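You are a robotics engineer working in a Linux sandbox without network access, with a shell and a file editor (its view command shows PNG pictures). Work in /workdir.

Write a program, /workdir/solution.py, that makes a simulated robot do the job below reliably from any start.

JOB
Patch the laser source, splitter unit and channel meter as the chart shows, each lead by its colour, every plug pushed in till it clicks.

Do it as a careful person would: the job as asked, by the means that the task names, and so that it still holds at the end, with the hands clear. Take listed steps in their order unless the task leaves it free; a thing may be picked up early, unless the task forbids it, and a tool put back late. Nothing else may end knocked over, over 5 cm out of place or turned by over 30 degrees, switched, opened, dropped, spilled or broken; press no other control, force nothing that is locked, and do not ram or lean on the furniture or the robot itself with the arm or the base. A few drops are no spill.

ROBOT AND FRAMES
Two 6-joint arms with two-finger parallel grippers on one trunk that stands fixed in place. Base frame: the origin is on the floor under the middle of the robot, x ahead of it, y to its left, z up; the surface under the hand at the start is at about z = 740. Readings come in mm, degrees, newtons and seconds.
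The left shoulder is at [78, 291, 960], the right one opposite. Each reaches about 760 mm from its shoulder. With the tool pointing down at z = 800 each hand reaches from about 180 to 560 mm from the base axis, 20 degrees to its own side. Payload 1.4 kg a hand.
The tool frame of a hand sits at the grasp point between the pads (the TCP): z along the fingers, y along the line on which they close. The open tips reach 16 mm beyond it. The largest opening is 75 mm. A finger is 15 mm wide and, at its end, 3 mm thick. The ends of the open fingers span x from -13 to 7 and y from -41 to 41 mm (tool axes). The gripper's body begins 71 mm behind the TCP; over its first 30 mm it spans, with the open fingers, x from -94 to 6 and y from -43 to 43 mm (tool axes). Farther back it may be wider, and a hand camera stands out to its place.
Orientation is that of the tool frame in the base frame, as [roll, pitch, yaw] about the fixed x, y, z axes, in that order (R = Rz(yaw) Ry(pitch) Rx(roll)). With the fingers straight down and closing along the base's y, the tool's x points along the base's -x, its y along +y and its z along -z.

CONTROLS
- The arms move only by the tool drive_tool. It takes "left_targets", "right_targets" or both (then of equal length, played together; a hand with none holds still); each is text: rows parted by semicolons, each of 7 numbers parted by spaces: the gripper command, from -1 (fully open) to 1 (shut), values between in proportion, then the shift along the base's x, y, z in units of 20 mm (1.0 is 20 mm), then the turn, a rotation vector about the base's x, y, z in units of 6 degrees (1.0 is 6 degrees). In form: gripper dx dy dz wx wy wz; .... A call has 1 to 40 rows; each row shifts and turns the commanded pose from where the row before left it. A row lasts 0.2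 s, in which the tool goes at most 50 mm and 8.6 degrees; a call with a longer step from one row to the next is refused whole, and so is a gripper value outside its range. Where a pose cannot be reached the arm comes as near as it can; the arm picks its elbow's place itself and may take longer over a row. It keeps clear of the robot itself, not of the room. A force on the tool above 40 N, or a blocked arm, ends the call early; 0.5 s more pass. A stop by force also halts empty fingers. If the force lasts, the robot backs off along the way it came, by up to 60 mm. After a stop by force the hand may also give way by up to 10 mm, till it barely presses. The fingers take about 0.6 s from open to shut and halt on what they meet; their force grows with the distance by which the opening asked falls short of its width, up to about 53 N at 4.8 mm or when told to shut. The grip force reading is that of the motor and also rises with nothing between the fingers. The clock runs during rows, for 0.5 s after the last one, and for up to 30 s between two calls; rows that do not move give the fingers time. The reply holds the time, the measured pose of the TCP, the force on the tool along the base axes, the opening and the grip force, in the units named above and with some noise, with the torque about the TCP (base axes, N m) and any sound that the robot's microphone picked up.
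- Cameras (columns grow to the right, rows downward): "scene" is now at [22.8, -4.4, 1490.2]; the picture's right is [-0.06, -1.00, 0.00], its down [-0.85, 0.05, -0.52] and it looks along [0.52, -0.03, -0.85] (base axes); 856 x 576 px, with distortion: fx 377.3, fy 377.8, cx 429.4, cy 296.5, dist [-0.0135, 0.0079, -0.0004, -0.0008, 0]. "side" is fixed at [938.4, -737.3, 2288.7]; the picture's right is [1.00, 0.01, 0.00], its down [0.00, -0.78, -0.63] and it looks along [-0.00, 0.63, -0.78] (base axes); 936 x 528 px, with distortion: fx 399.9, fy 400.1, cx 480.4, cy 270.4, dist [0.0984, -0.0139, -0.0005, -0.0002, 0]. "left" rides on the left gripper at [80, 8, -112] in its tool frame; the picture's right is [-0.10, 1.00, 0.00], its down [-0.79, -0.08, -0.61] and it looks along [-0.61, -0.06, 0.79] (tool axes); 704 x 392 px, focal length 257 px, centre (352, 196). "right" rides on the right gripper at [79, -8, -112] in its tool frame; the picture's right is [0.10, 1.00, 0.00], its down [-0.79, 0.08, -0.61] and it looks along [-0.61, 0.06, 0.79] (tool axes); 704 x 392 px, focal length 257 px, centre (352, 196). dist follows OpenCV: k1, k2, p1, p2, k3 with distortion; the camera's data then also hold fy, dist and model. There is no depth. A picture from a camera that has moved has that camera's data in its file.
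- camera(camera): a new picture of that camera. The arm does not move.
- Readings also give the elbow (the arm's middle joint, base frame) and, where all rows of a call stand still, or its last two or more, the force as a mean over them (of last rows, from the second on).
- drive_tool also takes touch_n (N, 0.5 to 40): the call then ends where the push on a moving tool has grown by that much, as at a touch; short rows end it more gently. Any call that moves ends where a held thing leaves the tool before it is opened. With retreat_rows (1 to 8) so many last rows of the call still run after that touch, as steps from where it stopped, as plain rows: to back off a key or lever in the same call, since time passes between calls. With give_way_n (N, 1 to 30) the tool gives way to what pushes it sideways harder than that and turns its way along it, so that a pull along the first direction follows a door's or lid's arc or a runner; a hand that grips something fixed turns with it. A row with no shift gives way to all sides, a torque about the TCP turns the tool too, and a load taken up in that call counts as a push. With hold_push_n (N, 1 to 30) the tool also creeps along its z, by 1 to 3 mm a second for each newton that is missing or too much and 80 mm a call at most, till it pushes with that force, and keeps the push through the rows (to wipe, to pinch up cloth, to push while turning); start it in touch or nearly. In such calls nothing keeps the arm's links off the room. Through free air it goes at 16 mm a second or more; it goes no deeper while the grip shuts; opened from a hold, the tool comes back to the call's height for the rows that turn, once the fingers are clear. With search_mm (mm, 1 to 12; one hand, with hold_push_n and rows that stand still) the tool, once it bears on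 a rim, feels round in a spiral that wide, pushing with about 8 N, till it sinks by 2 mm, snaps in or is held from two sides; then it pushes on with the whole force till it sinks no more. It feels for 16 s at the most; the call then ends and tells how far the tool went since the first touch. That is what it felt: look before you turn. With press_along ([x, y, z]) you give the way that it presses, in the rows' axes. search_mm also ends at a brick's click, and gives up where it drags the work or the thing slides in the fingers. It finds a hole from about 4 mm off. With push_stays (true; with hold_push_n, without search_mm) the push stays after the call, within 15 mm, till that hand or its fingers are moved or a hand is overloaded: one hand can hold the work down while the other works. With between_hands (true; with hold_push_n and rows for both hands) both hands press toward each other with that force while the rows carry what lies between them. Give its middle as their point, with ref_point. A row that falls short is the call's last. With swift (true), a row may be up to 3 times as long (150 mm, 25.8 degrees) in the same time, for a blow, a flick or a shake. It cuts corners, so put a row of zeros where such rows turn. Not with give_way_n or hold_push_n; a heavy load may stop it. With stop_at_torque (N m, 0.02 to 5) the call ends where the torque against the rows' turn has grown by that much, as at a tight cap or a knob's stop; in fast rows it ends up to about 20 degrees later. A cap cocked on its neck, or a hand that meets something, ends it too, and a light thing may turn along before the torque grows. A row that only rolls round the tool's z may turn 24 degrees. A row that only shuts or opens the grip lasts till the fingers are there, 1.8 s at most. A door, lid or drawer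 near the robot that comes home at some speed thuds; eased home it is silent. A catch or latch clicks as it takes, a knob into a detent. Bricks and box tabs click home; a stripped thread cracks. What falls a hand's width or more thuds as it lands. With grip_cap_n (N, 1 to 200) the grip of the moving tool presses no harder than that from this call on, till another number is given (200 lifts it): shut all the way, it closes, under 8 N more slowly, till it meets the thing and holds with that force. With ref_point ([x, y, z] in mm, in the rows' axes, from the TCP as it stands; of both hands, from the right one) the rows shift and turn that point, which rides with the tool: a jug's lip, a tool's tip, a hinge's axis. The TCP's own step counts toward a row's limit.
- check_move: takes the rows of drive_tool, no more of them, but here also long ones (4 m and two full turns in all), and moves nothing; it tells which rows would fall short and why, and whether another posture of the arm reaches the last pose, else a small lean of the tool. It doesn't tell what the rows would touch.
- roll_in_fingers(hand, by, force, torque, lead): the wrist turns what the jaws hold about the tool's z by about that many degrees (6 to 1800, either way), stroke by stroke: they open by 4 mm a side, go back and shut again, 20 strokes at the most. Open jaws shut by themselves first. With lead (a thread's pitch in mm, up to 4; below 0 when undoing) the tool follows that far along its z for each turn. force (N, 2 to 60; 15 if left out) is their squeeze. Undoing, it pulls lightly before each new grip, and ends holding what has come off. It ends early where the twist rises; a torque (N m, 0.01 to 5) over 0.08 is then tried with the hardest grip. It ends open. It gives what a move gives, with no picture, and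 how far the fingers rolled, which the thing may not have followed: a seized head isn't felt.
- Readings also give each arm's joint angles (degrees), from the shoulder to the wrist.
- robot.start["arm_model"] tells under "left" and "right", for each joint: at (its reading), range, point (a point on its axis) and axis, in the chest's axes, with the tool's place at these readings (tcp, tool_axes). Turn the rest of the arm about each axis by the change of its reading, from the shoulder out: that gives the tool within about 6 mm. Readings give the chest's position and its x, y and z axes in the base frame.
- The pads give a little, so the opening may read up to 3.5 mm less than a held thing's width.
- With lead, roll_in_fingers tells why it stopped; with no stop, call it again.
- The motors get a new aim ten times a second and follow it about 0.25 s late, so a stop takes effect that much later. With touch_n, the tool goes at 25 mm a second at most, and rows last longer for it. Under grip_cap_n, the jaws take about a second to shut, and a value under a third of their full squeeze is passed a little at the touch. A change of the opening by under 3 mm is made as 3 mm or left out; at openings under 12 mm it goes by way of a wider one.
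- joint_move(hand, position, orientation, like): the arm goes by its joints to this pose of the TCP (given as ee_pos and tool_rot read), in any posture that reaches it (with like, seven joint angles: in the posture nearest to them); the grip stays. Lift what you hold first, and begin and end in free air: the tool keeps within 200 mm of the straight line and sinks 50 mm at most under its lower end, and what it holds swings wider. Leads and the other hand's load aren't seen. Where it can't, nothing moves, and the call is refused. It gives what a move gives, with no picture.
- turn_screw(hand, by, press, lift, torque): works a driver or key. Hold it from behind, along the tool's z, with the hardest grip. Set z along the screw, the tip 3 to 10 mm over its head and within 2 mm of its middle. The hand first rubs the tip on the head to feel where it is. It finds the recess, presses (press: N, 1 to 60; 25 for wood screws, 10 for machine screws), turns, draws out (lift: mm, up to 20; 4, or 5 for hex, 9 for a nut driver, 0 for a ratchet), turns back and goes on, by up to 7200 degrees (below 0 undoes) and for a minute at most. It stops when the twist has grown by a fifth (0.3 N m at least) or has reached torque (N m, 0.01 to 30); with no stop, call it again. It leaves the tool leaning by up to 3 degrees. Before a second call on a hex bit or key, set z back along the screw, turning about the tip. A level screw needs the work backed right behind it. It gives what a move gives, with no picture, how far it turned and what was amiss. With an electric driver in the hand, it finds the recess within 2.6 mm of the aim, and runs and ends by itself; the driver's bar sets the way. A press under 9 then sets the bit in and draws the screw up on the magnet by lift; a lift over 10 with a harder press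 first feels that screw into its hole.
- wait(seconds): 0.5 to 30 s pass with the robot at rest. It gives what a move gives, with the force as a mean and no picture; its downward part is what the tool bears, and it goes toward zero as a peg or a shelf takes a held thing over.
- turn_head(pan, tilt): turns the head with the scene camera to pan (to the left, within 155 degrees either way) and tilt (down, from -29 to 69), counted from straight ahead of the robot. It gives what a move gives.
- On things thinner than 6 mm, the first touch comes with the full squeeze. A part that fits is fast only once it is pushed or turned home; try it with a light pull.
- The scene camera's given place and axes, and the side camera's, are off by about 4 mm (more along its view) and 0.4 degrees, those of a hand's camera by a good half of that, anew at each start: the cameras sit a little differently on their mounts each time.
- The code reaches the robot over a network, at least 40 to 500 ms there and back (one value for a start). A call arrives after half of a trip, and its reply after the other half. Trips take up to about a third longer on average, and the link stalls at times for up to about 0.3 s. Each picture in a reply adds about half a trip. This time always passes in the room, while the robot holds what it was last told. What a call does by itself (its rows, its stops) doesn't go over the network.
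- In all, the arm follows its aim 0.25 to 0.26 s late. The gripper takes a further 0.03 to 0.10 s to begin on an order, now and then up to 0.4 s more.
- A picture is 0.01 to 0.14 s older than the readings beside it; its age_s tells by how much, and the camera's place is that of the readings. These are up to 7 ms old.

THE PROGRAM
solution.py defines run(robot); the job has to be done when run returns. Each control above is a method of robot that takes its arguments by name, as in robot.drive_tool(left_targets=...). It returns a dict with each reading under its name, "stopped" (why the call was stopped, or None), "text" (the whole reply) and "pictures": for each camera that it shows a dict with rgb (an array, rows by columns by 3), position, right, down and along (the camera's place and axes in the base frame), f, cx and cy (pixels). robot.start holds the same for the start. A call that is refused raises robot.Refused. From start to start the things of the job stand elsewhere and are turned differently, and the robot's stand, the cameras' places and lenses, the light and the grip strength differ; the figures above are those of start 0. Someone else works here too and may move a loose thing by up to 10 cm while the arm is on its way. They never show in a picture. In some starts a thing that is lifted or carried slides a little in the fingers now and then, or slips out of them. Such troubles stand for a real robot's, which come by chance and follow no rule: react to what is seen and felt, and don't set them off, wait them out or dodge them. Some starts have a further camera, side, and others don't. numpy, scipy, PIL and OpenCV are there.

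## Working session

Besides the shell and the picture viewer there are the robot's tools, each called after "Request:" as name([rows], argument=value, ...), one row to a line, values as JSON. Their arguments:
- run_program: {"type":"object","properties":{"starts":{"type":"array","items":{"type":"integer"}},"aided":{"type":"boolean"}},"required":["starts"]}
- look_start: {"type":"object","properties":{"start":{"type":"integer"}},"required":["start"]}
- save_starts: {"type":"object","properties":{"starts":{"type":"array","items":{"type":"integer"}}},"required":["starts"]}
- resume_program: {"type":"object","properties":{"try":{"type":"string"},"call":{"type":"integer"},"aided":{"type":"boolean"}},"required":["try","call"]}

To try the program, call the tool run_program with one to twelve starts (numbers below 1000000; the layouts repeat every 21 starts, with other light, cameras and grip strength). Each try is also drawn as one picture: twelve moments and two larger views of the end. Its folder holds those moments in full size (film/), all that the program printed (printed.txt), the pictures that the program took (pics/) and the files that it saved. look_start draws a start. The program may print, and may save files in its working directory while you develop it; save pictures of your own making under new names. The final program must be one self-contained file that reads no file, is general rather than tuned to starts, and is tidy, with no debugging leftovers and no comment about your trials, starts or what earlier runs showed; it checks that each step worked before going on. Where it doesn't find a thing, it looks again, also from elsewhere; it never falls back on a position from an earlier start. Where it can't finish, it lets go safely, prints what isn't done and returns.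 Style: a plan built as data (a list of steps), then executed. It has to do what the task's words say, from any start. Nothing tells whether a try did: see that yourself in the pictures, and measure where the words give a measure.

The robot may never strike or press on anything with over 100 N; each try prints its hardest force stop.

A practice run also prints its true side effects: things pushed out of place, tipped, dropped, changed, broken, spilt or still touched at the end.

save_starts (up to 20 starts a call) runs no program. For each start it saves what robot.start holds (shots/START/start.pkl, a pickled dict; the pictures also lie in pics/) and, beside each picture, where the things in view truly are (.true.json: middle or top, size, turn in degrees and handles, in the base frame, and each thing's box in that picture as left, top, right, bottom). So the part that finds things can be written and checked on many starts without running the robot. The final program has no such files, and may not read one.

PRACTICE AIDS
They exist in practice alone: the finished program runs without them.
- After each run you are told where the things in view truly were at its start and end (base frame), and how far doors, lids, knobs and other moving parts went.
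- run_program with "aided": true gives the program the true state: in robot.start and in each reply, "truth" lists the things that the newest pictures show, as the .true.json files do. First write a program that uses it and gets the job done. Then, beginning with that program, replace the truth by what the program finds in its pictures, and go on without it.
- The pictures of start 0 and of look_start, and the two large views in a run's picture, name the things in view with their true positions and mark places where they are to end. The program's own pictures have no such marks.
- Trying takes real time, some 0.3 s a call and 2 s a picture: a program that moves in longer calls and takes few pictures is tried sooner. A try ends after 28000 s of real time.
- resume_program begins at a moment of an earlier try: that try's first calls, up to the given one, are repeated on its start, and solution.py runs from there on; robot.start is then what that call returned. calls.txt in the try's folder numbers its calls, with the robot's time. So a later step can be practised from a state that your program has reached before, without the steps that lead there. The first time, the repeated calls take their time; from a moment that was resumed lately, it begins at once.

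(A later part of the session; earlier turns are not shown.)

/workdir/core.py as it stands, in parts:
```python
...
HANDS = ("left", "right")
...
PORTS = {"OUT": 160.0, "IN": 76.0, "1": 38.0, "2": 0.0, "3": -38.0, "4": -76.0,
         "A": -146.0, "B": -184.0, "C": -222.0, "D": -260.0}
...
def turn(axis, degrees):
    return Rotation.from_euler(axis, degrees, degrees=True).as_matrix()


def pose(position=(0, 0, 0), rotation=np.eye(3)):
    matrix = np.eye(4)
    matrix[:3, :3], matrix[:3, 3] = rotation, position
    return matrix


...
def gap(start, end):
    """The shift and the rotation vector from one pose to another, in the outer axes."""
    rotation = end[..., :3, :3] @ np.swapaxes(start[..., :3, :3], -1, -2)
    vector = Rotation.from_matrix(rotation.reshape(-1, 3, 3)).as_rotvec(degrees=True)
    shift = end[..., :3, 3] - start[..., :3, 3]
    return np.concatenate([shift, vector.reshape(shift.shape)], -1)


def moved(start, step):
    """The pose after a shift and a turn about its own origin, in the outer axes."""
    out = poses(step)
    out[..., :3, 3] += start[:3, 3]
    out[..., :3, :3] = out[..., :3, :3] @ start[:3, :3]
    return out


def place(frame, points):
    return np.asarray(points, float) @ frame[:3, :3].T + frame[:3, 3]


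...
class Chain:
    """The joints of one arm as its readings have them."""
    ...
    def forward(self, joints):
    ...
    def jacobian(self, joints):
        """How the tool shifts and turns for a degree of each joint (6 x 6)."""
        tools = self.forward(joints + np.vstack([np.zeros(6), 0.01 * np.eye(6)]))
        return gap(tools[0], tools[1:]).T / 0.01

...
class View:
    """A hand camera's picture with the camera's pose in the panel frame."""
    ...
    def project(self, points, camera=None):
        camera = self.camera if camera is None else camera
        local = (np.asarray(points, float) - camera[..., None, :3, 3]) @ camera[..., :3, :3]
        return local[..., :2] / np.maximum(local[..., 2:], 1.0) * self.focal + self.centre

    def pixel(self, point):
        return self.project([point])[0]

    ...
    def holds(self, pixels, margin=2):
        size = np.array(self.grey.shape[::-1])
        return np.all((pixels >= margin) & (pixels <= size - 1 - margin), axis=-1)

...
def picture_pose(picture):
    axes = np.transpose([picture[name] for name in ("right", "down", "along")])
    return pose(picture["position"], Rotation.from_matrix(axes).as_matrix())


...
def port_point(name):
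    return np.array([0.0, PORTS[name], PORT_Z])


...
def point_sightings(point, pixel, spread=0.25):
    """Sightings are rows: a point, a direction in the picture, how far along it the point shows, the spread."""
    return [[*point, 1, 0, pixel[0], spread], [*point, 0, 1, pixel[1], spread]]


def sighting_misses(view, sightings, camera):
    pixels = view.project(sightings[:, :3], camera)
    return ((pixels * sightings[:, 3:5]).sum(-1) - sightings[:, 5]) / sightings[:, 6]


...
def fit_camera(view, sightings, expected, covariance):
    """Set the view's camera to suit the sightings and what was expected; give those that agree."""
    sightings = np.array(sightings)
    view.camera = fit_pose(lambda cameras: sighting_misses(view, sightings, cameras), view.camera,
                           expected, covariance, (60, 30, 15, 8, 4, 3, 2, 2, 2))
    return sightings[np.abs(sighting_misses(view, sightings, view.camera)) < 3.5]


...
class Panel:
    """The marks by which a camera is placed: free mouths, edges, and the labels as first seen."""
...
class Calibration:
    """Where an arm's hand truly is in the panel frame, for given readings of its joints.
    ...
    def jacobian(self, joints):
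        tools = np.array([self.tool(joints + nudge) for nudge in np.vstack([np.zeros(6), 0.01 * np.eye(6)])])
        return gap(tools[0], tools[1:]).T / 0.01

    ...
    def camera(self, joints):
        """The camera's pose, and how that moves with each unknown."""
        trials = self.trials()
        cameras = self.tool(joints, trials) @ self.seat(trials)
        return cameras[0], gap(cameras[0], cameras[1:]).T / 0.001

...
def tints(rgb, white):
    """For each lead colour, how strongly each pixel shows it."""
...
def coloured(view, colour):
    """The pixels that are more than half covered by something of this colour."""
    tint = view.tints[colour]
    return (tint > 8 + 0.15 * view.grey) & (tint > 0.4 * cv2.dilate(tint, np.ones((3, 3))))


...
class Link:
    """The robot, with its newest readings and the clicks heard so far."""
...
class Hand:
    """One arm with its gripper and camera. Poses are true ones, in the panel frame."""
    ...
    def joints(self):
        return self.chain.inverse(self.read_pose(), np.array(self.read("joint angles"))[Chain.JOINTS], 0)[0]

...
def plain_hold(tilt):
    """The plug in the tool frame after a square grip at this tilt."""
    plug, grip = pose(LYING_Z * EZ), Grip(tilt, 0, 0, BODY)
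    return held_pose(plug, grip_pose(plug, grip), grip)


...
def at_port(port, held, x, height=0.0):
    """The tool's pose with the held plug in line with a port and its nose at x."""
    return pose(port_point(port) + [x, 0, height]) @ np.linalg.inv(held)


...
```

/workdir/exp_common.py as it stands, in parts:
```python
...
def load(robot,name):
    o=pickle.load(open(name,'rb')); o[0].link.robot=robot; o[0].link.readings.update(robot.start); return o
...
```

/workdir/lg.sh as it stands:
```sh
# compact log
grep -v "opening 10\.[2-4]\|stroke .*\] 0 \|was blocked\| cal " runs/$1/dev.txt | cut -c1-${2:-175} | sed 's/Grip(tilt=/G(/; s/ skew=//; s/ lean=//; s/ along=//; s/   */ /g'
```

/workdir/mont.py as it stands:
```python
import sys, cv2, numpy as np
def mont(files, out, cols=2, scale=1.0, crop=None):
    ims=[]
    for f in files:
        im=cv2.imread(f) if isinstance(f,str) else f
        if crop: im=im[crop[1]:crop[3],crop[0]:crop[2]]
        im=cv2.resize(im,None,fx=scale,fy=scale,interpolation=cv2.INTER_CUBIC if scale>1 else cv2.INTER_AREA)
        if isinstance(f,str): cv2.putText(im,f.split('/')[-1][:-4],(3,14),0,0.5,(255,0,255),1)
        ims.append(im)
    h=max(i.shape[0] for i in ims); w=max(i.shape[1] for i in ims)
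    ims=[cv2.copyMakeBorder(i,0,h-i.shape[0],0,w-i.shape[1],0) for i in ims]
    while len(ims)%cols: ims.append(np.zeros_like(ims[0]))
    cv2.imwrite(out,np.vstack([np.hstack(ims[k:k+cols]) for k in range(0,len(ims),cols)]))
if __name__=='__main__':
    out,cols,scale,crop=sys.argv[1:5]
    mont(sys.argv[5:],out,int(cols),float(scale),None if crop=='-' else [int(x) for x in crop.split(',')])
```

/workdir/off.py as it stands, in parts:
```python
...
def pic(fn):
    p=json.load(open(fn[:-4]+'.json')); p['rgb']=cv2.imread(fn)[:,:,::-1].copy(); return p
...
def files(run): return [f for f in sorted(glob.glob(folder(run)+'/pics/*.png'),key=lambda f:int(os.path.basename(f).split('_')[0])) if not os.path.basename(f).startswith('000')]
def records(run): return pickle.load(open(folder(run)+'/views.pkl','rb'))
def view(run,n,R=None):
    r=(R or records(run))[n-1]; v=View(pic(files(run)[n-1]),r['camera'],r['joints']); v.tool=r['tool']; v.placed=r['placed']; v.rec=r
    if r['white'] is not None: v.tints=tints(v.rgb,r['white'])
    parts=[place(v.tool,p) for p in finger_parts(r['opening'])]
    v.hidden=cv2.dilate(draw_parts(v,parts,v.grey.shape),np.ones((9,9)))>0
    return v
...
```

View /workdir/v/a.png

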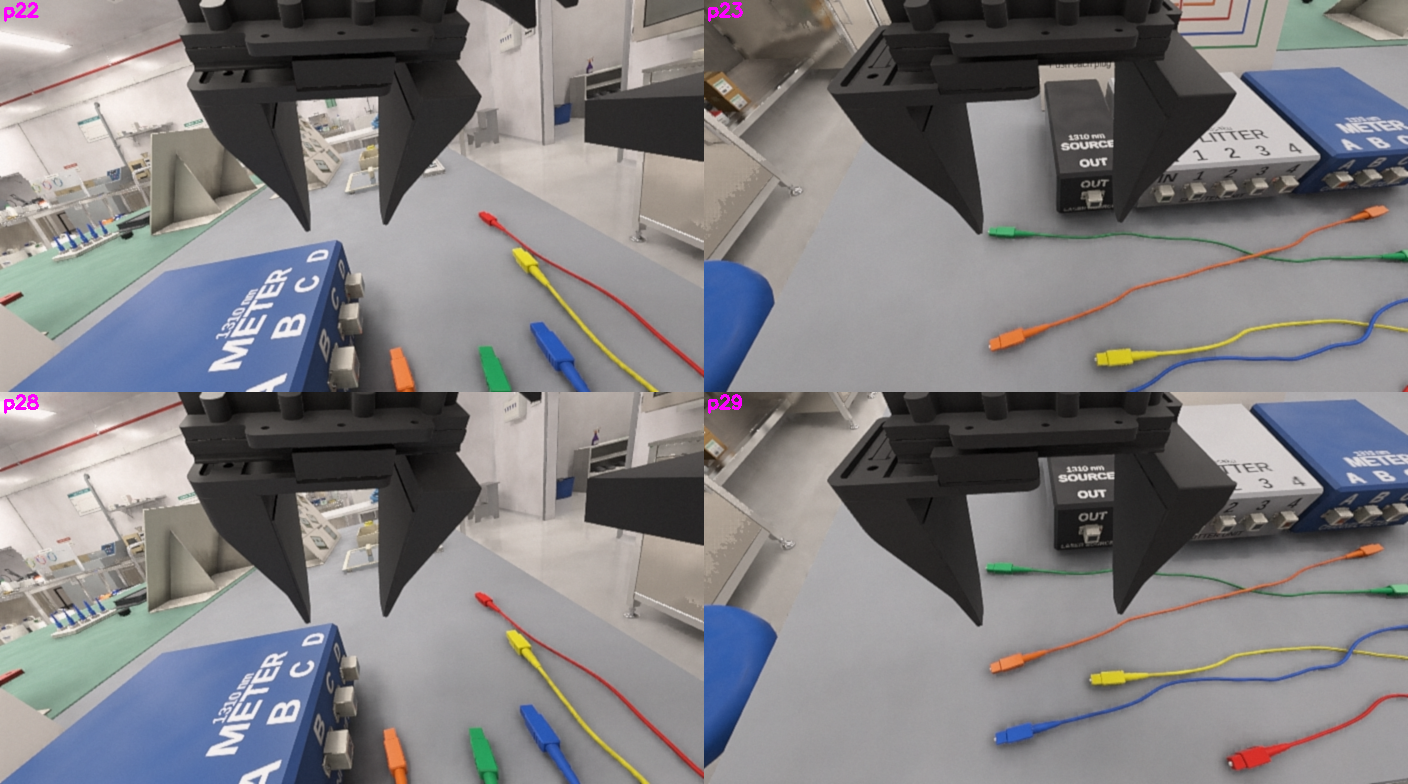

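```bash
cd /workdir && python3 - <<'E'
from off import *
R=records('028_start0'); F=files('028_start0'); print(len(R),len(F))
print([os.path.basename(f)[:-4] for f in F[18:34]])
E
sh lg.sh 028_start0 | sed -n 1,25p; sed -n 52,95p runs/028_start0/calls.txt | tr '\n' ';'; python3 off.py 028_start0 161,162,163,166,169,175 2 0.7
```

```text
291 291
['047_right', '050_left', '053_left', '056_left', '060_left', '062_left', '066_left', '073_left', '081_left', '087_left', '092_left', '095_left', '097_left', '100_left', '107_left', '111_left']
[ 45 p 21 52] [('A', [-19.0, -222.0]), ('D', [-84.0, -216.0]), ('C', [-124.0, -231.0]), ('OUT', [-145.0, 182.0]), ('IN', [-156.0, -326.0]), ('3', [-3.0, 285.0]), ('4', [-2
[ 47 p 22 63] find_near [] 0.0 0.0
[ 47 p 22 63] TROUBLE A the orange plug is not where it was
[ 52 p 24 73] fetch orange A [ -19.34 -227.28 5.58] -81 left G(35,0,10,-22.5) 1.6 T(482 -121 745 y-80 t90 z740-750)
[ 61 p 26 82] touch -6.71 share 0.44 miss [ 4.81 0.4 -0.05] True T(482 -121 745 y-80 t90 z740-750)
[ 68 p 27 87] touch -14.63 share 0.29 miss [ 4.43 1.14 -0.17] True T(482 -121 745 y-80 t90 z740-750)
[ 68 p 27 87] TROUBLE A the fingers did not come down beside the orange plug
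[ 73 p 28 94] find_near [] 0.0 0.0
[ 73 p 28 94] TROUBLE A the orange plug is not where it was
[ 79 p 30 105] fetch orange A [-126. 279.19 4.89] 102 left G(35,0,0,-22.5) 0.1 T(386 327 745 y102 t90 z740-750)
[ 81 p 31 106] fetch orange A [-124.57 279.09 5.37] 102 left G(35,0,0,-22.5) 0.2 T(386 327 745 y102 t90 z740-750)
[ 90 p 33 115] touch 0.45 share 0.97 miss [-0.64 1.19 0.08] False T(386 327 745 y102 t90 z740-750)
[ 93 p 34 118] hold 0.91 [-0.37 0.28 0.13] 10.2 T(384 326 767 y102 t90 z762-772)
[ 100 p 35 128] hold 0.88 [-0.22 0.83 -1.69] 10.2 T(467 -72 781 y0 t90 z776-786)
[ 111 p 39 136] enter 0.0 [ 0.15 0.01 -0.09] [ 3.29 0.02 -0.11] T(483 -71 782 y0 t91 z776-787)
[ 115 p 39 148] stroke 22 [ 8.55 -0.88 -0.19] 1 T(488 -71 782 y0 t90 z777-787)
[ 116 p 39 153] stroke 22 [ 8.45 -1.37 0.21] 1 T(488 -71 782 y0 t90 z777-787)
[ 117 p 40 153] pressed A True [ 9.23 0.03 -0.11]
[ 122 p 41 161] fetch green D [ -0.16 285.97 4.5 ] 81 left G(30,0,0,-22.5) 0.3 T(499 335 745 y81 t90 z740-750)
[ 131 p 43 170] touch 0.92 share 1.0 miss [-1.62 0.25 0.03] False T(499 335 745 y81 t90 z740-750)
[ 134 p 44 173] hold 1.0 [-0.2 -0.06 0.6 ] 10.2 T(495 335 765 y81 t90 z760-770)
[ 134 p 44 173] move to [-156. 155.59 4.9 ] 60.0
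[ 145 p 45 193] fetch green D [-164.93 160.33 5.99] 62 right G(35,0,0,-22.5) 3.5 T(328 210 747 y61 t93 z739-755)
[ 152 p 47 200] touch -1.42 share 0.76 miss [7.63 0.45 0.02] True T(328 210 747 y61 t93 z739-755)
[ 156 p 48 204] touch -6.81 share 0.61 miss [10.69 1.71 -0.06] True T(328 210 747 y61 t93 z739-755)
52 73.2 s camera;53 74.8 s drive_tool;54 76.1 s drive_tool;55 76.1 s camera;56 77.8 s drive_tool;57 78.5 s drive_tool;58 79.3 s drive_tool;59 80.1 s drive_tool;60 81.5 s drive_tool;61 81.6 s camera;62 82.7 s drive_tool;63 83.7 s drive_tool;64 84.5 s drive_tool;65 85.2 s drive_tool;66 86.0 s drive_tool;67 87.4 s drive_tool;68 87.5 s camera;69 89.0 s drive_tool;70 91.6 s drive_tool;71 92.5 s drive_tool;72 93.8 s drive_tool;73 93.9 s camera;74 95.9 s drive_tool;75 96.7 s drive_tool;76 100.1 s drive_tool;77 100.2 s camera;78 104.7 s drive_tool;79 104.7 s camera;80 106.4 s drive_tool;81 106.5 s camera;82 108.1 s drive_tool;83 109.4 s drive_tool;84 109.4 s camera;85 111.0 s drive_tool;86 111.8 s drive_tool;87 112.5 s drive_tool;88 113.9 s drive_tool;89 114.7 s drive_tool;90 114.8 s camera;91 116.5 s drive_tool;92 117.9 s drive_tool;93 117.9 s camera;94 119.2 s drive_tool;95 123.8 s drive_tool;
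```

View /workdir/v/a.png

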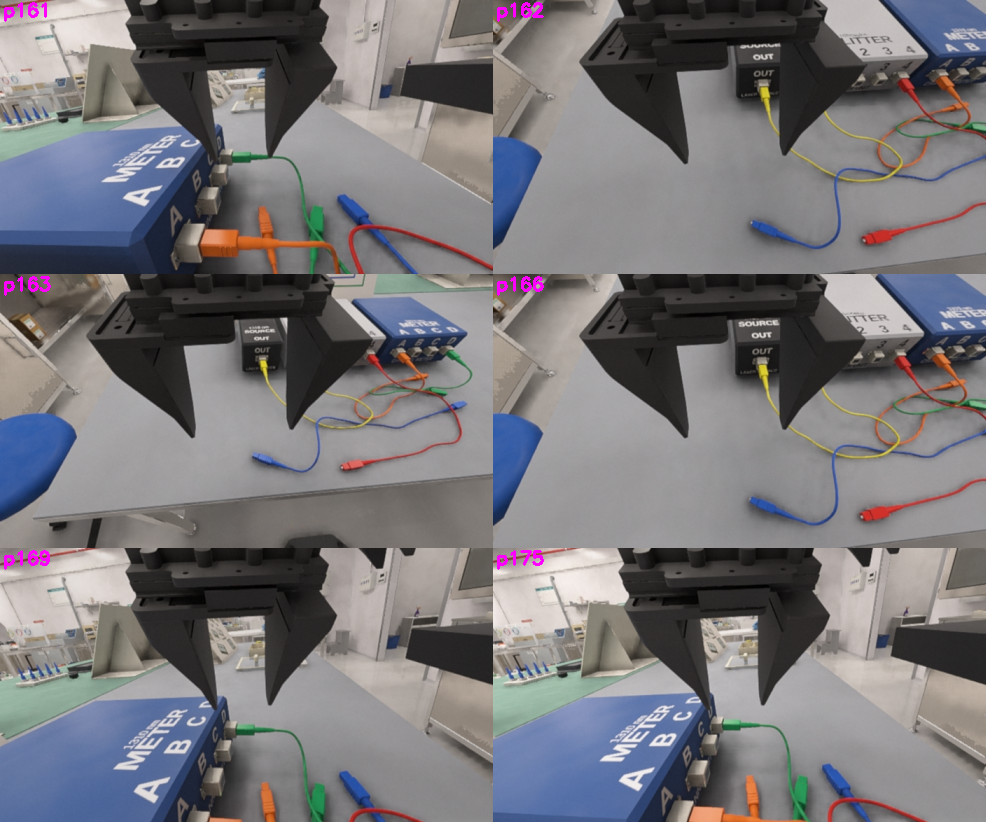

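```bash
cd /workdir && cat > t_pnp.py <<'E'
from off import *
run=sys.argv[1]; O=np.array([505.8,75.1,740]); R=records(run)
ims=[]
for n in map(int,sys.argv[2].split(',')):
    v=view(run,n,R); im=np.clip(v.rgb,0,255).astype(np.uint8)[:,:,::-1].copy()
    T=R[n-1]['truth']; T=T.get('things',[]) if isinstance(T,dict) else T
    P=[];Q=[]
    for t in T:
        if t['name'].endswith('test plug'):
            px=v.pixel(np.array(t['centre'])-O); cv2.circle(im,tuple(int(x) for x in px),4,(255,0,255),1)
    if n==int(sys.argv[2].split(',')[0]): print(T[0])
    for p in PORTS: cv2.circle(im,tuple(int(x) for x in v.pixel(port_point(p))),3,(0,255,255),1)
    ims.append(im[::-1,::-1].copy())
mont(ims,'v/a.png',2)
E
python3 t_pnp.py 028_start0 23,29,22,169
```

```text
{'name': 'red test lead', 'centre': [316.0, -101.0, 742.0], 'corners': [[290.0, 98.0, 745.0], [290.0, 98.0, 745.0], [341.0, -299.0, 745.0], [341.0, -299.0, 745.0]], 'top_z': 745.0}
```

View /workdir/v/a.png

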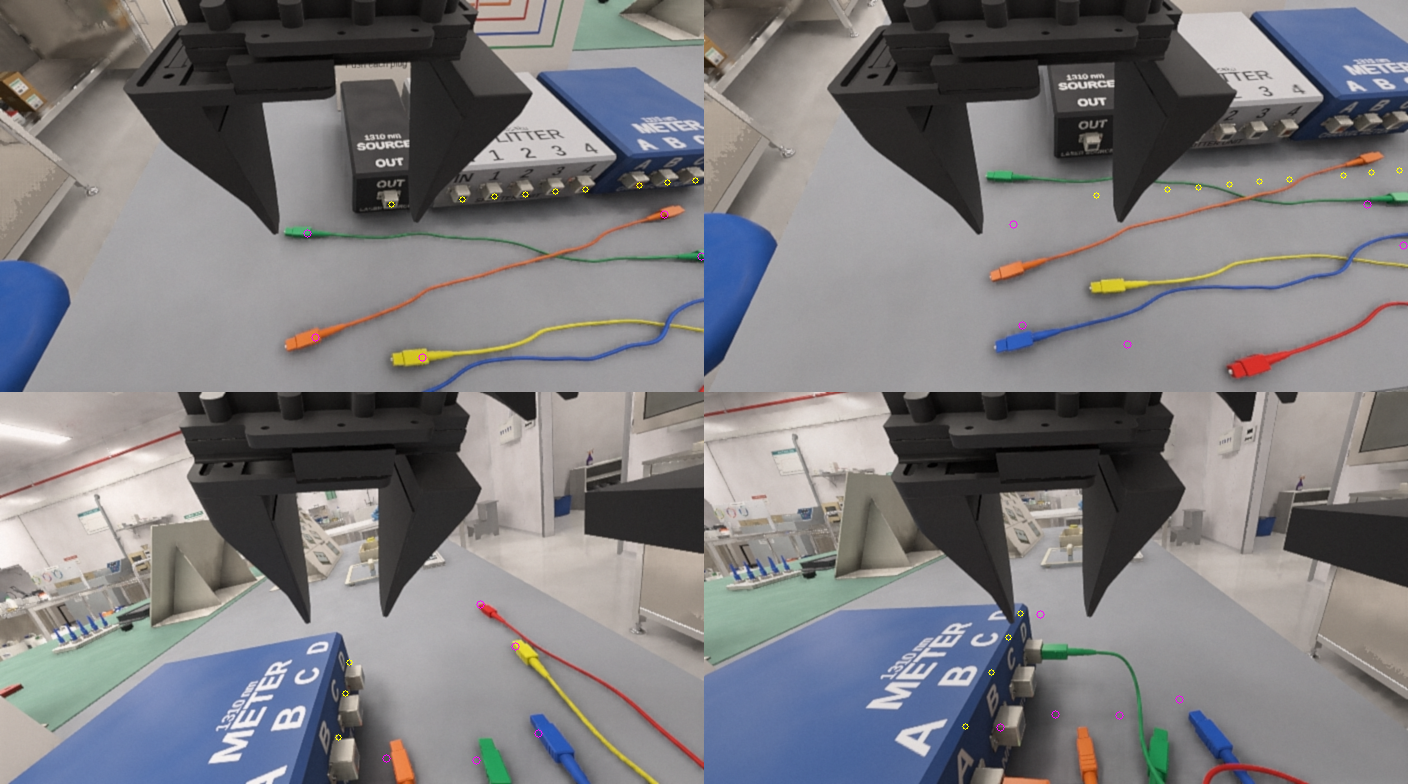

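```bash
cd /workdir && cat > t_pnp2.py <<'E'
from off import *
run='028_start0'; O=np.array([505.8,75.1,740]); R=records(run)
start=pickle.load(open('shots/0/start.pkl','rb')); ch=Chain(start,'left')
def solve(n,pairs):
    v=view(run,n,R); S=[]
    for P,px in pairs: S+=point_sightings(P,[703-px[0],391-px[1]],2)
    c0=v.camera.copy(); k=fit_camera(v,S,c0,np.diag([100,100,100,20,20,20.])**2)
    for i in range(3): k=fit_camera(v,S,c0,np.diag([100,100,100,20,20,20.])**2)
    print(n,'kept',len(k),len(S),'gap',gap(c0,v.camera), 'res',sighting_misses(v,np.array(S),v.camera)*2)
    t0=c0@np.linalg.inv(np.linalg.inv(v.tool)@c0); t1=v.camera@np.linalg.inv(np.linalg.inv(v.tool)@c0)
    print('  joints',np.linalg.solve(ch.jacobian(v.joints),gap(t0,t1)))
T=R[28]['truth']; T=T.get('things',[]) if isinstance(T,dict) else T
pl={(t['name'].split()[0],t['centre'][1]>75):np.array(t['centre'])-O for t in T if t['name'].endswith('test plug')}
print(pl)
solve(29,[(port_point('OUT'),(1093-704,145)),(port_point('2'),(1226-704,135)),(port_point('3'),(1259-704,133)),(port_point('4'),(1292-704,130)),(port_point('A'),(1343-704,127)),
 (pl['green',True],(1007-704,176)),(pl['orange',True],(1017-704,270)),(pl['yellow',True],(1115-704,286)),(pl['blue',True],(1023-704,341)),(pl['red',True],(1258-704,365))])
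E
python3 t_pnp2.py; ls runs/028_start0/ runs/028_start0/film | head -30; cat runs/028_start0/pics/092_left.json;  cat runs/028_start0/pics/060_left.json
```

```text
{('red', True): array([-219.8,   50.9,    5. ]), ('red', False): array([-160.8, -402.1,    5. ]), ('yellow', True): array([-145.8,  155.9,    5. ]), ('yellow', False): array([-155.8, -300.1,    5. ]), ('blue', True): array([-181.8,  244.9,    5. ]), ('blue', False): array([-124.8, -205.1,    5. ]), ('green', True): array([ -6.8, 259.9,   5. ]), ('green', False): array([ -80.8, -190.1,    5. ]), ('orange', True): array([-119.8,  251.9,    5. ]), ('orange', False): array([ -23.8, -196.1,    5. ])}
29 kept 20 20 gap [-15.12  -3.41 -14.75   0.22   6.86   0.04] res [ 1.98 -0.22 -1.6  -0.34  0.27 -0.08  2.62 -0.87 -1.63  0.13  0.86  0.22  1.87  0.56 -1.3  -0.58 -1.98  0.66 -0.03  0.22]
  joints [ 0.53  0.94  5.65  0.29 -0.06  0.57]
runs/028_start0/:
calls.txt
dev.txt
film
film.png
pics
printed.txt
solution.py
views.pkl

runs/028_start0/film:
00_0s.png
01_50s.png
02_92s.png
03_148s.png
04_211s.png
05_328s.png
06_452s.png
07_654s.png
08_767s.png
09_946s.png
10_1113s.png
11_1360s.png
{"position": [344.2, 309.7, 1028.4], "right": [0.1959, 0.9806, 0.0046], "down": [0.8267, -0.1677, 0.537], "along": [0.5274, -0.1015, -0.8435], "f": 257.1, "cx": 352.0, "cy": 196.0, "age_s": 0.037}{"position": [348.1, 307.2, 1031.0], "right": [0.1909, 0.9816, 0.0056], "down": [0.8217, -0.1629, 0.5461], "along": [0.537, -0.0996, -0.8377], "f": 257.1, "cx": 352.0, "cy": 196.0, "age_s": 0.043}
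```

```bash
cd /workdir && cat > solution.py <<'E'
def run(robot):
    print(robot.start['text'][:900])
    def look():
        p=robot.camera(camera='left')['pictures']['left']; print(p['position'],p['along'],p.get('age_s'))
    look(); look()
    r=robot.wait(seconds=2); print(r['left_joint angles'],r['left_ft_force']); look()
    r=robot.drive_tool(left_targets='-1 -0.5 0 0 0 0 0;-1 0.5 0 0 0 0 0'); print(r['left_joint angles']); look()
E
```

```text
(no output)
```

Request:
resume_program(try="028_start0", call=76)

```text
start 0: the program ran to its end; ended at 104 s after 6 calls; force stops 0; side effects: none; picture: runs/029_start0/film.png
truly, at the start (base frame, mm): red test lead middle [316.0, -101.0, 742.0]; red test plug middle [286.0, 126.0, 745.0], turned 7.0 degrees; red test plug middle [345.0, -327.0, 745.0], turned -173.0 degrees; yellow test lead middle [359.0, 3.0, 742.0]; yellow test plug middle [360.0, 231.0, 745.0], turned -1.0 degrees; yellow test plug middle [350.0, -225.0, 745.0], turned 179.0 degrees; blue test lead middle [351.0, 94.0, 743.0]; blue test plug middle [324.0, 320.0, 745.0], turned 7.0 degrees; blue test plug middle [381.0, -130.0, 745.0], turned -180.0 degrees; green test lead middle [462.0, 110.0, 742.0]; green test plug middle [499.0, 335.0, 745.0], turned -9.0 degrees; green test plug middle [425.0, -115.0, 745.0], turned 176.0 degrees; orange test lead middle [435.0, 103.0, 743.0]; orange test plug middle [386.0, 327.0, 745.0], turned 12.0 degrees; orange test plug middle [482.0, -121.0, 745.0], turned -170.0 degrees
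truly, at the end (base frame, mm): red test lead middle [316.0, -101.0, 742.0]; red test plug middle [286.0, 126.0, 745.0], turned 7.0 degrees; red test plug middle [345.0, -327.0, 745.0], turned -173.0 degrees; yellow test lead middle [359.0, 3.0, 742.0]; yellow test plug middle [360.0, 231.0, 745.0], turned -1.0 degrees; yellow test plug middle [350.0, -225.0, 745.0], turned 179.0 degrees; blue test lead middle [351.0, 94.0, 743.0]; blue test plug middle [324.0, 320.0, 745.0], turned 7.0 degrees; blue test plug middle [381.0, -130.0, 745.0], turned -180.0 degrees; green test lead middle [462.0, 110.0, 742.0]; green test plug middle [499.0, 335.0, 745.0], turned -9.0 degrees; green test plug middle [425.0, -115.0, 745.0], turned 176.0 degrees; orange test lead middle [435.0, 103.0, 743.0]; orange test plug middle [386.0, 327.0, 745.0], turned 12.0 degrees; orange test plug middle [482.0, -121.0, 745.0], turned -170.0 degrees; splice deck middle [360.0, -690.0, 746.0], turned -93.0 degrees
time: 100.1
left_ee_pos: [410.6, 295.5, 908.3]
left_tool_rot: [179.2, -5.4, 174.2]
left_ft_force: [-4.0, -0.3, -2.0]
left_moment: [-0.05, -0.04, 0.0]
left_opening: 75.0
left_finger_force: 0.0
left_joint angles: [1.8, 33.8, 0.0, 78.2, 73.3, 91.2, -4.0]
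left_elbow: [226.8, 295.1, 1179.1]
right_ee_pos: [231.5, -391.5, 989.4]
right_tool_rot: [-179.5, -0.1, 179.9]
right_ft_force: [-0.1, 0.8, -0.2]
right_moment: [-0.06, -0.01, 0.03]
right_opening: 75.0
right_finger_force: 0.0
right_joint angles: [-22.6, -8.3, 0.0, 110.2, 78.1, 90.5, -22.5]
right_elbow: [43.1, -293.0, 1220.9]
left joints allow a turn about the tool's z of: [120.0, -120.0]
chest position: [-0.2, 0.2, 959.8]
chest axes: [[1.0, 0.0, 0.0], [0.0, 1.0, 0.0], [0.0, 0.0, 1.0]]
head pan, tilt: [-3.7, 58.6]
[ 344.1  309.7 1028.4] [ 0.5276 -0.1018 -0.8433] 0.037
[ 343.1  309.5 1027.5] [ 0.5229 -0.1017 -0.8463] 0.033
[1.7, 33.8, 0.0, 78.3, 73.2, 91.2, -3.9] [-2.8, 0.6, -1.8]
[ 343.4  309.4 1027. ] [ 0.5253 -0.1016 -0.8449] 0.044
[1.7, 33.5, 0.0, 77.6, 73.4, 91.2, -3.9]
[ 344.1  309.6 1030.2] [ 0.5359 -0.1017 -0.8381] 0.026
```

```bash
cd /workdir; ls runs/029_start0/pics; python3 - <<'E'
import glob,cv2
from mont import mont
F=sorted(f for f in glob.glob('runs/029_start0/pics/*left.png'))
print(F)
mont([cv2.resize(cv2.imread(f)[::-1,::-1],None,fx=.6,fy=.6) for f in F[-4:]],'v/a.png',2)
E
```

```text
093_left.json
093_left.png
094_left.json
094_left.png
097_left.json
097_left.png
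099_left.json
099_left.png
['runs/029_start0/pics/093_left.png', 'runs/029_start0/pics/094_left.png', 'runs/029_start0/pics/097_left.png', 'runs/029_start0/pics/099_left.png']
```

View /workdir/v/a.png

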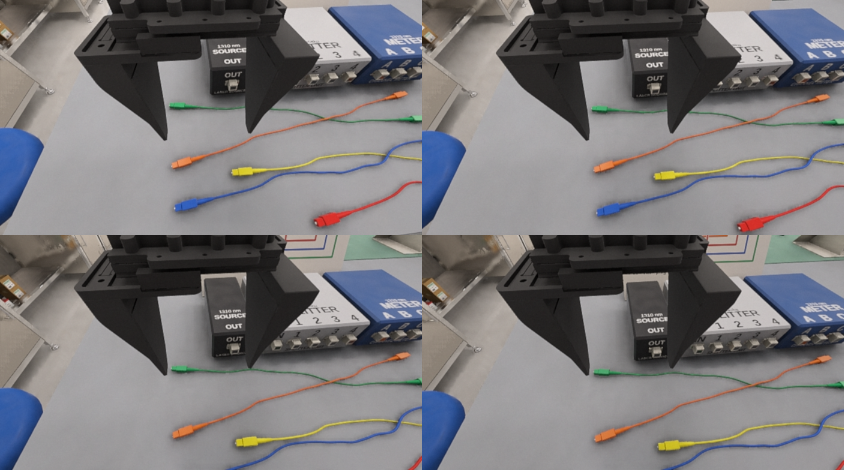

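```bash
cd /workdir && cat > t_pnp3.py <<'E'
from off import *
run='028_start0'; O=np.array([505.8,75.1,740]); R=records(run)
start=pickle.load(open('shots/0/start.pkl','rb')); ch=Chain(start,'left'); print(ch.low,ch.high)
def truth(n):
    T=R[n-1]['truth']; T=T.get('things',[]) if isinstance(T,dict) else T
    return [(t['name'].split()[0],np.array(t['centre'])-O,t['yaw']+90) for t in T if t['name'].endswith('test plug')]
def solve(v,T):
    # search elbow offset, then refine on plugs
    seat=np.linalg.inv(v.tool)@v.camera; c0=v.camera.copy(); J=ch.jacobian(v.joints); best=[]
    for e in np.arange(-14,14.1,0.5):
        d=np.zeros(6); d[2]=e; v.camera=moved(v.tool,gap(ch.forward(v.joints),ch.forward(v.joints+d)))@seat
        s=0
        for c,p,y in T:
            pl=pose(p,turn('z',y)); px=v.project(place(pl,[[x,0,0] for x in (20,10,0,-5)]))
            if v.holds(px).all(): s+=np.mean(cv2.GaussianBlur(coloured(v,c).astype(np.float32),(0,0),3)[px[:,1].astype(int),px[:,0].astype(int)])
        best.append((s,e))
    return max(best)
for n in (22,23,24,25,28,29,30,31,144,145,161,162,163,165,166,169,175,176):
    v=view(run,n,R); print(n,v.joints.round(),v.placed,solve(v,truth(n)))
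for f in sorted(glob.glob('runs/029_start0/pics/*left.png')):
    v=view(run,29,R); w=View(pic(f),v.camera,v.joints); w.tool=v.tool; w.tints=tints(w.rgb,R[28]['white']); print(f,solve(w,truth(29)))
E
python3 t_pnp3.py
```

```text
[-148.  -88.    2.  -88.    2. -118.] [173. 118. 175.  88. 178. 118.]
22 [ 43.  62.  40.  48.  77. -41.] False (np.float32(3.6711774), np.float64(-1.0))
23 [ 2. 34. 76. 74. 91. -3.] True (np.float32(3.7715175), np.float64(0.0))
24 [ 43.  59.  46.  45.  78. -40.] False (np.float32(4.6956434), np.float64(0.5))
25 [ 44.  66.  52.  32.  77. -41.] True (np.float32(4.879795), np.float64(0.0))
28 [ 44.  71.  25.  61.  80. -41.] False (np.float32(4.857991), np.float64(-5.0))
29 [ 2. 34. 78. 73. 91. -4.] False (np.float32(5.68155), np.float64(6.5))
30 [  5.  39.  79.  78. 124. 105.] False (np.float32(2.968882), np.float64(0.0))
31 [  6.  28.  98.  71. 124. 107.] False (np.float32(2.984668), np.float64(0.0))
144 [ 42.  72.  19.  76.  60. -62.] False (np.float32(2.4876084), np.float64(-4.5))
145 [ 20.  13. 118.  54. 127.  96.] False (np.float32(1.9710157), np.float64(0.0))
161 [ 42.  75.  26.  59.  73. -40.] False (np.float32(4.2252636), np.float64(-4.5))
162 [ 2. 34. 79. 73. 91. -3.] False (np.float32(5.624414), np.float64(9.0))
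163 [  2.   4. 117.  63.  91.  -2.] True (np.float32(7.032614), np.float64(0.0))
165 [ 42.  75.  27.  58.  73. -39.] False (np.float32(4.2856445), np.float64(-4.0))
166 [ 2. 33. 79. 73. 91. -3.] False (np.float32(5.7067595), np.float64(8.0))
169 [ 42.  76.  17.  66.  73. -38.] False (np.float32(2.614794), np.float64(-5.0))
175 [ 42.  71.  29.  60.  73. -39.] False (np.float32(4.2074337), np.float64(-4.0))
176 [ 25.   4. 129.  51. 126.  83.] False (np.float32(2.7089262), np.float64(0.0))
runs/029_start0/pics/093_left.png (np.float32(5.6805186), np.float64(6.5))
runs/029_start0/pics/094_left.png (np.float32(5.5315466), np.float64(6.0))
runs/029_start0/pics/097_left.png (np.float32(3.7473688), np.float64(0.0))
runs/029_start0/pics/099_left.png (np.float32(3.742513), np.float64(-0.5))
```

```bash
cd /workdir
cat t_lay.py | head -50; python3 - <<'E'
import json,glob
for f in glob.glob('/workdir/shots/3/pics/*scene*.true.json'):
    for t in json.load(open(f))['things']:
        if 'plug' not in t['name'] and 'lead' not in t['name']: print(t)
E
```

```text
from off import *
for n in range(21):
    P=truth_plugs(n,np.array([0,0,740.]))
    print(n,' | '.join(c[0]+' '+' '.join(f'{p[0,3]:.0f},{p[1,3]:.0f},{heading(p):.0f}' for k,p in sorted(P,key=lambda e:-e[1][1,3]) if k==c) for c in ('green','orange','blue','yellow','red')))
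```

```bash
cd /workdir && python3 - <<'E'
import json,glob
for n in range(21):
    seen={}
    for f in glob.glob(f'/workdir/shots/{n}/pics/*.true.json'):
        d=json.load(open(f))
        for t in d['things']:
            if 'plug' not in t['name'] and 'lead' not in t['name']: seen[t['name']]=t['centre']
    print(n,seen)
E
ls *.py | tr '\n' ' '; grep -ln "origin\|ORIG" *.py
```

```text
0 {}
1 {}
2 {'splice deck': [360.0, -690.0, 746.0]}
3 {}
4 {}
5 {}
6 {}
7 {'splice deck': [360.0, -690.0, 746.0]}
8 {'splice deck': [360.0, -690.0, 746.0]}
9 {}
10 {'splice deck': [310.0, -690.0, 746.0]}
11 {}
12 {}
13 {}
14 {}
15 {'splice deck': [360.0, -690.0, 746.0]}
16 {'splice deck': [360.0, -640.0, 746.0]}
17 {}
18 {}
19 {}
20 {'splice deck': [360.0, -690.0, 746.0]}
core.py dev.py devlog.py errfit.py exp_common.py lab.py meas.py mont.py off.py ortho.py sfm.py sfm2.py solution.py t_ba.py t_bent.py t_cal.py t_dims.py t_ext.py t_f2.py t_fing.py t_hand.py t_hold.py t_hue.py t_ih.py t_lay.py t_pnp.py t_pnp2.py t_pnp3.py t_reach.py t_replay.py t_v.py t_z.py core.py
```

```bash
cd /workdir && cat > t_org.py <<'E'
from off import *
out={}
for n in range(21):
    s=pickle.load(open(f'shots/{n}/start.pkl','rb')); p=s['pictures']['scene']; im=np.asarray(p['rgb']).astype(np.float32)
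    K=np.array([[p['f'],0,p['cx']],[0,p.get('fy',p['f']),p['cy']],[0,0,1]]); dist=np.array(p.get('dist',[0]*5),float)
    C=picture_pose(p)
    xs,ys=np.meshgrid(np.arange(380,850,2.),np.arange(-450,500,2.),indexing='ij'); P=np.dstack([xs,ys,np.full_like(xs,817.5)]).reshape(-1,3)
    L=(P-C[:3,3])@C[:3,:3]; px=cv2.projectPoints(L,np.zeros(3),np.zeros(3),K,dist)[0].reshape(xs.shape+(2,)).astype(np.float32)
    o=cv2.remap(im,px[...,0],px[...,1],cv2.INTER_LINEAR)
    m=((o[...,2]-o[...,0]>35)).astype(np.uint8); m=cv2.morphologyEx(m,cv2.MORPH_OPEN,np.ones((7,7))); m=cv2.morphologyEx(m,cv2.MORPH_CLOSE,np.ones((15,15)))
    k,lab,st,ce=cv2.connectedComponentsWithStats(m); i=1+np.argmax(st[1:,4]); r=cv2.minAreaRect(np.argwhere(lab==i).astype(np.float32))
    x1=380+2*(st[i,1]+st[i,3]); y0=-450+2*st[i,0]; y1=y0+2*st[i,2]
    out[n]=(x1,y0,y1); print(n,'far x',x1,'y',y0,y1,'ang',round(r[2]%90,1),[round(v) for v in r[1]])
pickle.dump(out,open('org_raw.pkl','wb'))
E
python3 t_org.py
```

```text
0 far x 574 y -206 -162 ang 0.0 [21, 30]
1 far x 614 y -106 -42 ang 0.0 [31, 36]
2 far x 716 y -220 -40 ang 0.0 [89, 101]
3 far x 716 y -234 -46 ang 0.0 [93, 99]
4 far x 630 y 4 58 ang 0.0 [26, 28]
5 far x 716 y -198 -42 ang 89.0 [76, 106]
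6 far x 670 y -168 -40 ang 89.0 [62, 107]
7 far x 728 y -214 -42 ang 0.0 [85, 107]
8 far x 714 y -208 -38 ang 0.0 [102, 84]
9 far x 548 y -210 -184 ang 0.0 [12, 40]
10 far x 664 y -256 -44 ang 0.0 [105, 101]
11 far x 726 y -216 -42 ang 0.0 [86, 107]
12 far x 640 y -68 12 ang 0.0 [39, 45]
13 far x 716 y -172 -34 ang 89.3 [67, 100]
14 far x 624 y -58 12 ang 0.0 [34, 37]
15 far x 706 y -210 -36 ang 0.0 [86, 98]
16 far x 734 y -162 12 ang 0.0 [86, 106]
17 far x 644 y -10 62 ang 0.0 [35, 36]
18 far x 574 y -88 -34 ang 0.0 [26, 20]
19 far x 606 y 20 66 ang 0.0 [22, 23]
20 far x 728 y -210 -32 ang 0.0 [88, 99]
```

```bash
cd /workdir && cat > t_reach2.py <<'E'
from off import *
class Rb:
    def __init__(s): s.start=pickle.load(open('shots/0/start.pkl','rb'))
link=Link(Rb()); H={n:Hand(link,n,Panel()) for n in HANDS}
for ox in (455,505,565):
  for oy in (75,125,225):
    for h in H.values(): h.calibration=Calibration(h.chain,h.mount,np.array([ox,oy,740.]))
    row=[]
    for port in PORTS:
        e=[]
        for h in H.values():
            j=h.solve(at_port(port,plain_hold(30),16)); e.append(0 if j is None else j[2])
        row.append('%s %3.0f/%3.0f'%(port,*e))
    print(ox,oy,' | '.join(row))
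E
python3 t_reach2.py; python3 t_lay.py
```

```text
455 75 OUT 124/  0 | IN 117/  0 | 1 112/ 48 | 2 105/ 66 | 3  98/ 79 | 4  89/ 90 | A  68/105 | B  50/111 | C   0/116 | D   0/120
455 125 OUT 126/  0 | IN 122/  0 | 1 118/  0 | 2 113/ 40 | 3 107/ 61 | 4 100/ 75 | A  84/ 94 | B  72/102 | C  57/109 | D  30/115
455 225 OUT 123/  0 | IN 126/  0 | 1 125/  0 | 2 124/  0 | 3 121/  0 | 4 117/  0 | A 106/ 65 | B  99/ 78 | C  90/ 89 | D  80/ 97
505 75 OUT 111/  0 | IN 103/  0 | 1  98/  0 | 2  92/ 46 | 3  84/ 63 | 4  74/ 75 | A  48/ 91 | B   0/ 98 | C   0/103 | D   0/107
505 125 OUT 112/  0 | IN 108/  0 | 1 105/  0 | 2 100/  0 | 3  94/ 38 | 4  87/ 59 | A  68/ 80 | B  54/ 89 | C  28/ 96 | D   0/101
505 225 OUT 109/  0 | IN 112/  0 | 1 112/  0 | 2 110/  0 | 3 107/  0 | 4 103/  0 | A  93/ 44 | B  85/ 62 | C  76/ 74 | D  64/ 84
565 75 OUT  92/  0 | IN  84/  0 | 1  79/  0 | 2  71/  0 | 3  62/ 25 | 4  49/ 50 | A   0/ 71 | B   0/ 78 | C   0/ 84 | D   0/ 88
565 125 OUT  93/  0 | IN  90/  0 | 1  86/  0 | 2  81/  0 | 3  74/  0 | 4  65/  0 | A  39/ 57 | B   0/ 68 | C   0/ 76 | D   0/ 82
565 225 OUT  91/  0 | IN  94/  0 | 1  93/  0 | 2  91/  0 | 3  88/  0 | 4  84/  0 | A  72/  0 | B  63/ 15 | C  50/ 48 | D  27/ 62
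0 g 503,361,81 423,-141,-94 | o 380,353,102 487,-147,-80 | b 321,346,97 381,-157,-90 | y 360,258,89 350,-252,-91 | r 283,152,97 348,-353,-83
1 g 494,219,89 423,-275,-96 | o 428,337,97 493,-167,-86 | b 317,354,99 396,-149,-81 | y 356,336,90 359,-173,-90 | r 313,217,91 324,-294,-89
2 g 483,192,87 460,-318,-93 | o 458,362,90 452,-148,-93 | b 362,296,90 360,-216,-90 | y 382,390,92 401,-120,-88 | r 320,206,91 327,-305,-89
3 g 407,235,88 387,-273,-92 | o 417,314,88 401,-189,-90 | b 406,143,96 476,-361,-81 | y 361,264,88 345,-247,-92 | r 283,243,93 312,-268,-87
4 g 465,502,86 426,-5,-92 | o 366,419,95 412,-88,-85 | b 423,288,91 450,-220,-87 | y 297,423,84 242,-84,-96 | r 265,251,104 389,-244,-76
5 g 525,380,86 487,-127,-95 | o 497,208,95 496,-302,-92 | b 423,184,67 418,-317,-85 | y 387,364,84 336,-143,-96 | r 289,194,91 300,-317,-89
6 g 445,185,86 412,-323,-94 | o 348,352,100 437,-151,-80 | b 287,281,91 294,-223,-93 | y 299,188,85 264,-316,-94 | r 248,244,88 233,-267,-92
7 g 384,383,101 480,-117,-81 | o 513,187,86 479,-321,-94 | b 306,394,101 399,-105,-82 | y 461,342,79 343,-152,-101 | r 286,296,89 280,-215,-91
8 g 414,411,90 417,-100,-90 | o 445,325,91 453,-186,-90 | b 505,207,80 416,-296,-100 | y 363,338,88 344,-173,-92 | r 336,156,85 292,-351,-95
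9 g 363,388,89 358,-123,-91 | o 410,220,85 370,-288,-95 | b 342,296,87 325,-215,-92 | y 289,352,84 235,-154,-96 | r 284,156,97 343,-350,-83
10 g 384,395,112 434,-104,-86 | o 458,301,81 383,-193,-96 | b 439,142,93 490,-365,-84 | y 309,204,82 241,-301,-98 | r 240,174,99 318,-329,-81
11 g 510,385,79 414,-116,-101 | o 510,218,91 522,-293,-89 | b 393,254,87 300,-224,-139 | y 313,375,95 355,-132,-85 | r 281,170,102 391,-327,-81
12 g 474,442,90 474,-69,-90 | o 467,242,85 427,-266,-95 | b 445,437,84 395,-70,-96 | y 365,469,87 336,-41,-93 | r 292,248,96 347,-259,-84
13 g 498,396,90 499,-115,-90 | o 470,285,92 487,-226,-88 | b 378,286,89 372,-225,-91 | y 388,409,91 397,-102,-89 | r 303,252,92 320,-259,-88
14 g 464,434,77 317,-51,-124 | o 445,209,87 419,-301,-93 | b 335,261,95 378,-247,-85 | y 276,264,90 290,-229,-88 | r 345,411,80 260,-91,-98
15 g 387,296,109 420,-208,-90 | o 494,262,91 502,-249,-89 | b 373,191,92 394,-320,-88 | y 333,340,93 359,-170,-87 | r 410,394,100 493,-108,-81
16 g 434,300,77 403,-208,-93 | o 470,229,92 487,-282,-88 | b 412,433,97 491,-70,-83 | y 374,396,89 366,-115,-91 | r 297,367,91 303,-144,-89
17 g 492,512,80 402,10,-98 | o 527,443,85 480,-64,-95 | b 386,280,99 472,-222,-80 | y 322,509,94 355,1,-86 | r 280,307,97 338,-199,-83
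18 g 436,341,89 431,-170,-90 | o 401,252,97 461,-254,-83 | b 332,276,88 331,-234,-90 | y 346,353,85 311,-155,-94 | r 282,194,91 293,-317,-89
19 g 423,480,96 479,-26,-84 | o 461,276,97 519,-230,-83 | b 385,322,85 342,-185,-95 | y 301,429,95 343,-78,-85 | r 325,331,85 278,-176,-95
20 g 402,283,91 410,-228,-89 | o 511,207,93 533,-303,-85 | b 364,252,92 380,-259,-88 | y 316,315,93 342,-195,-87 | r 299,184,93 323,-326,-87
```

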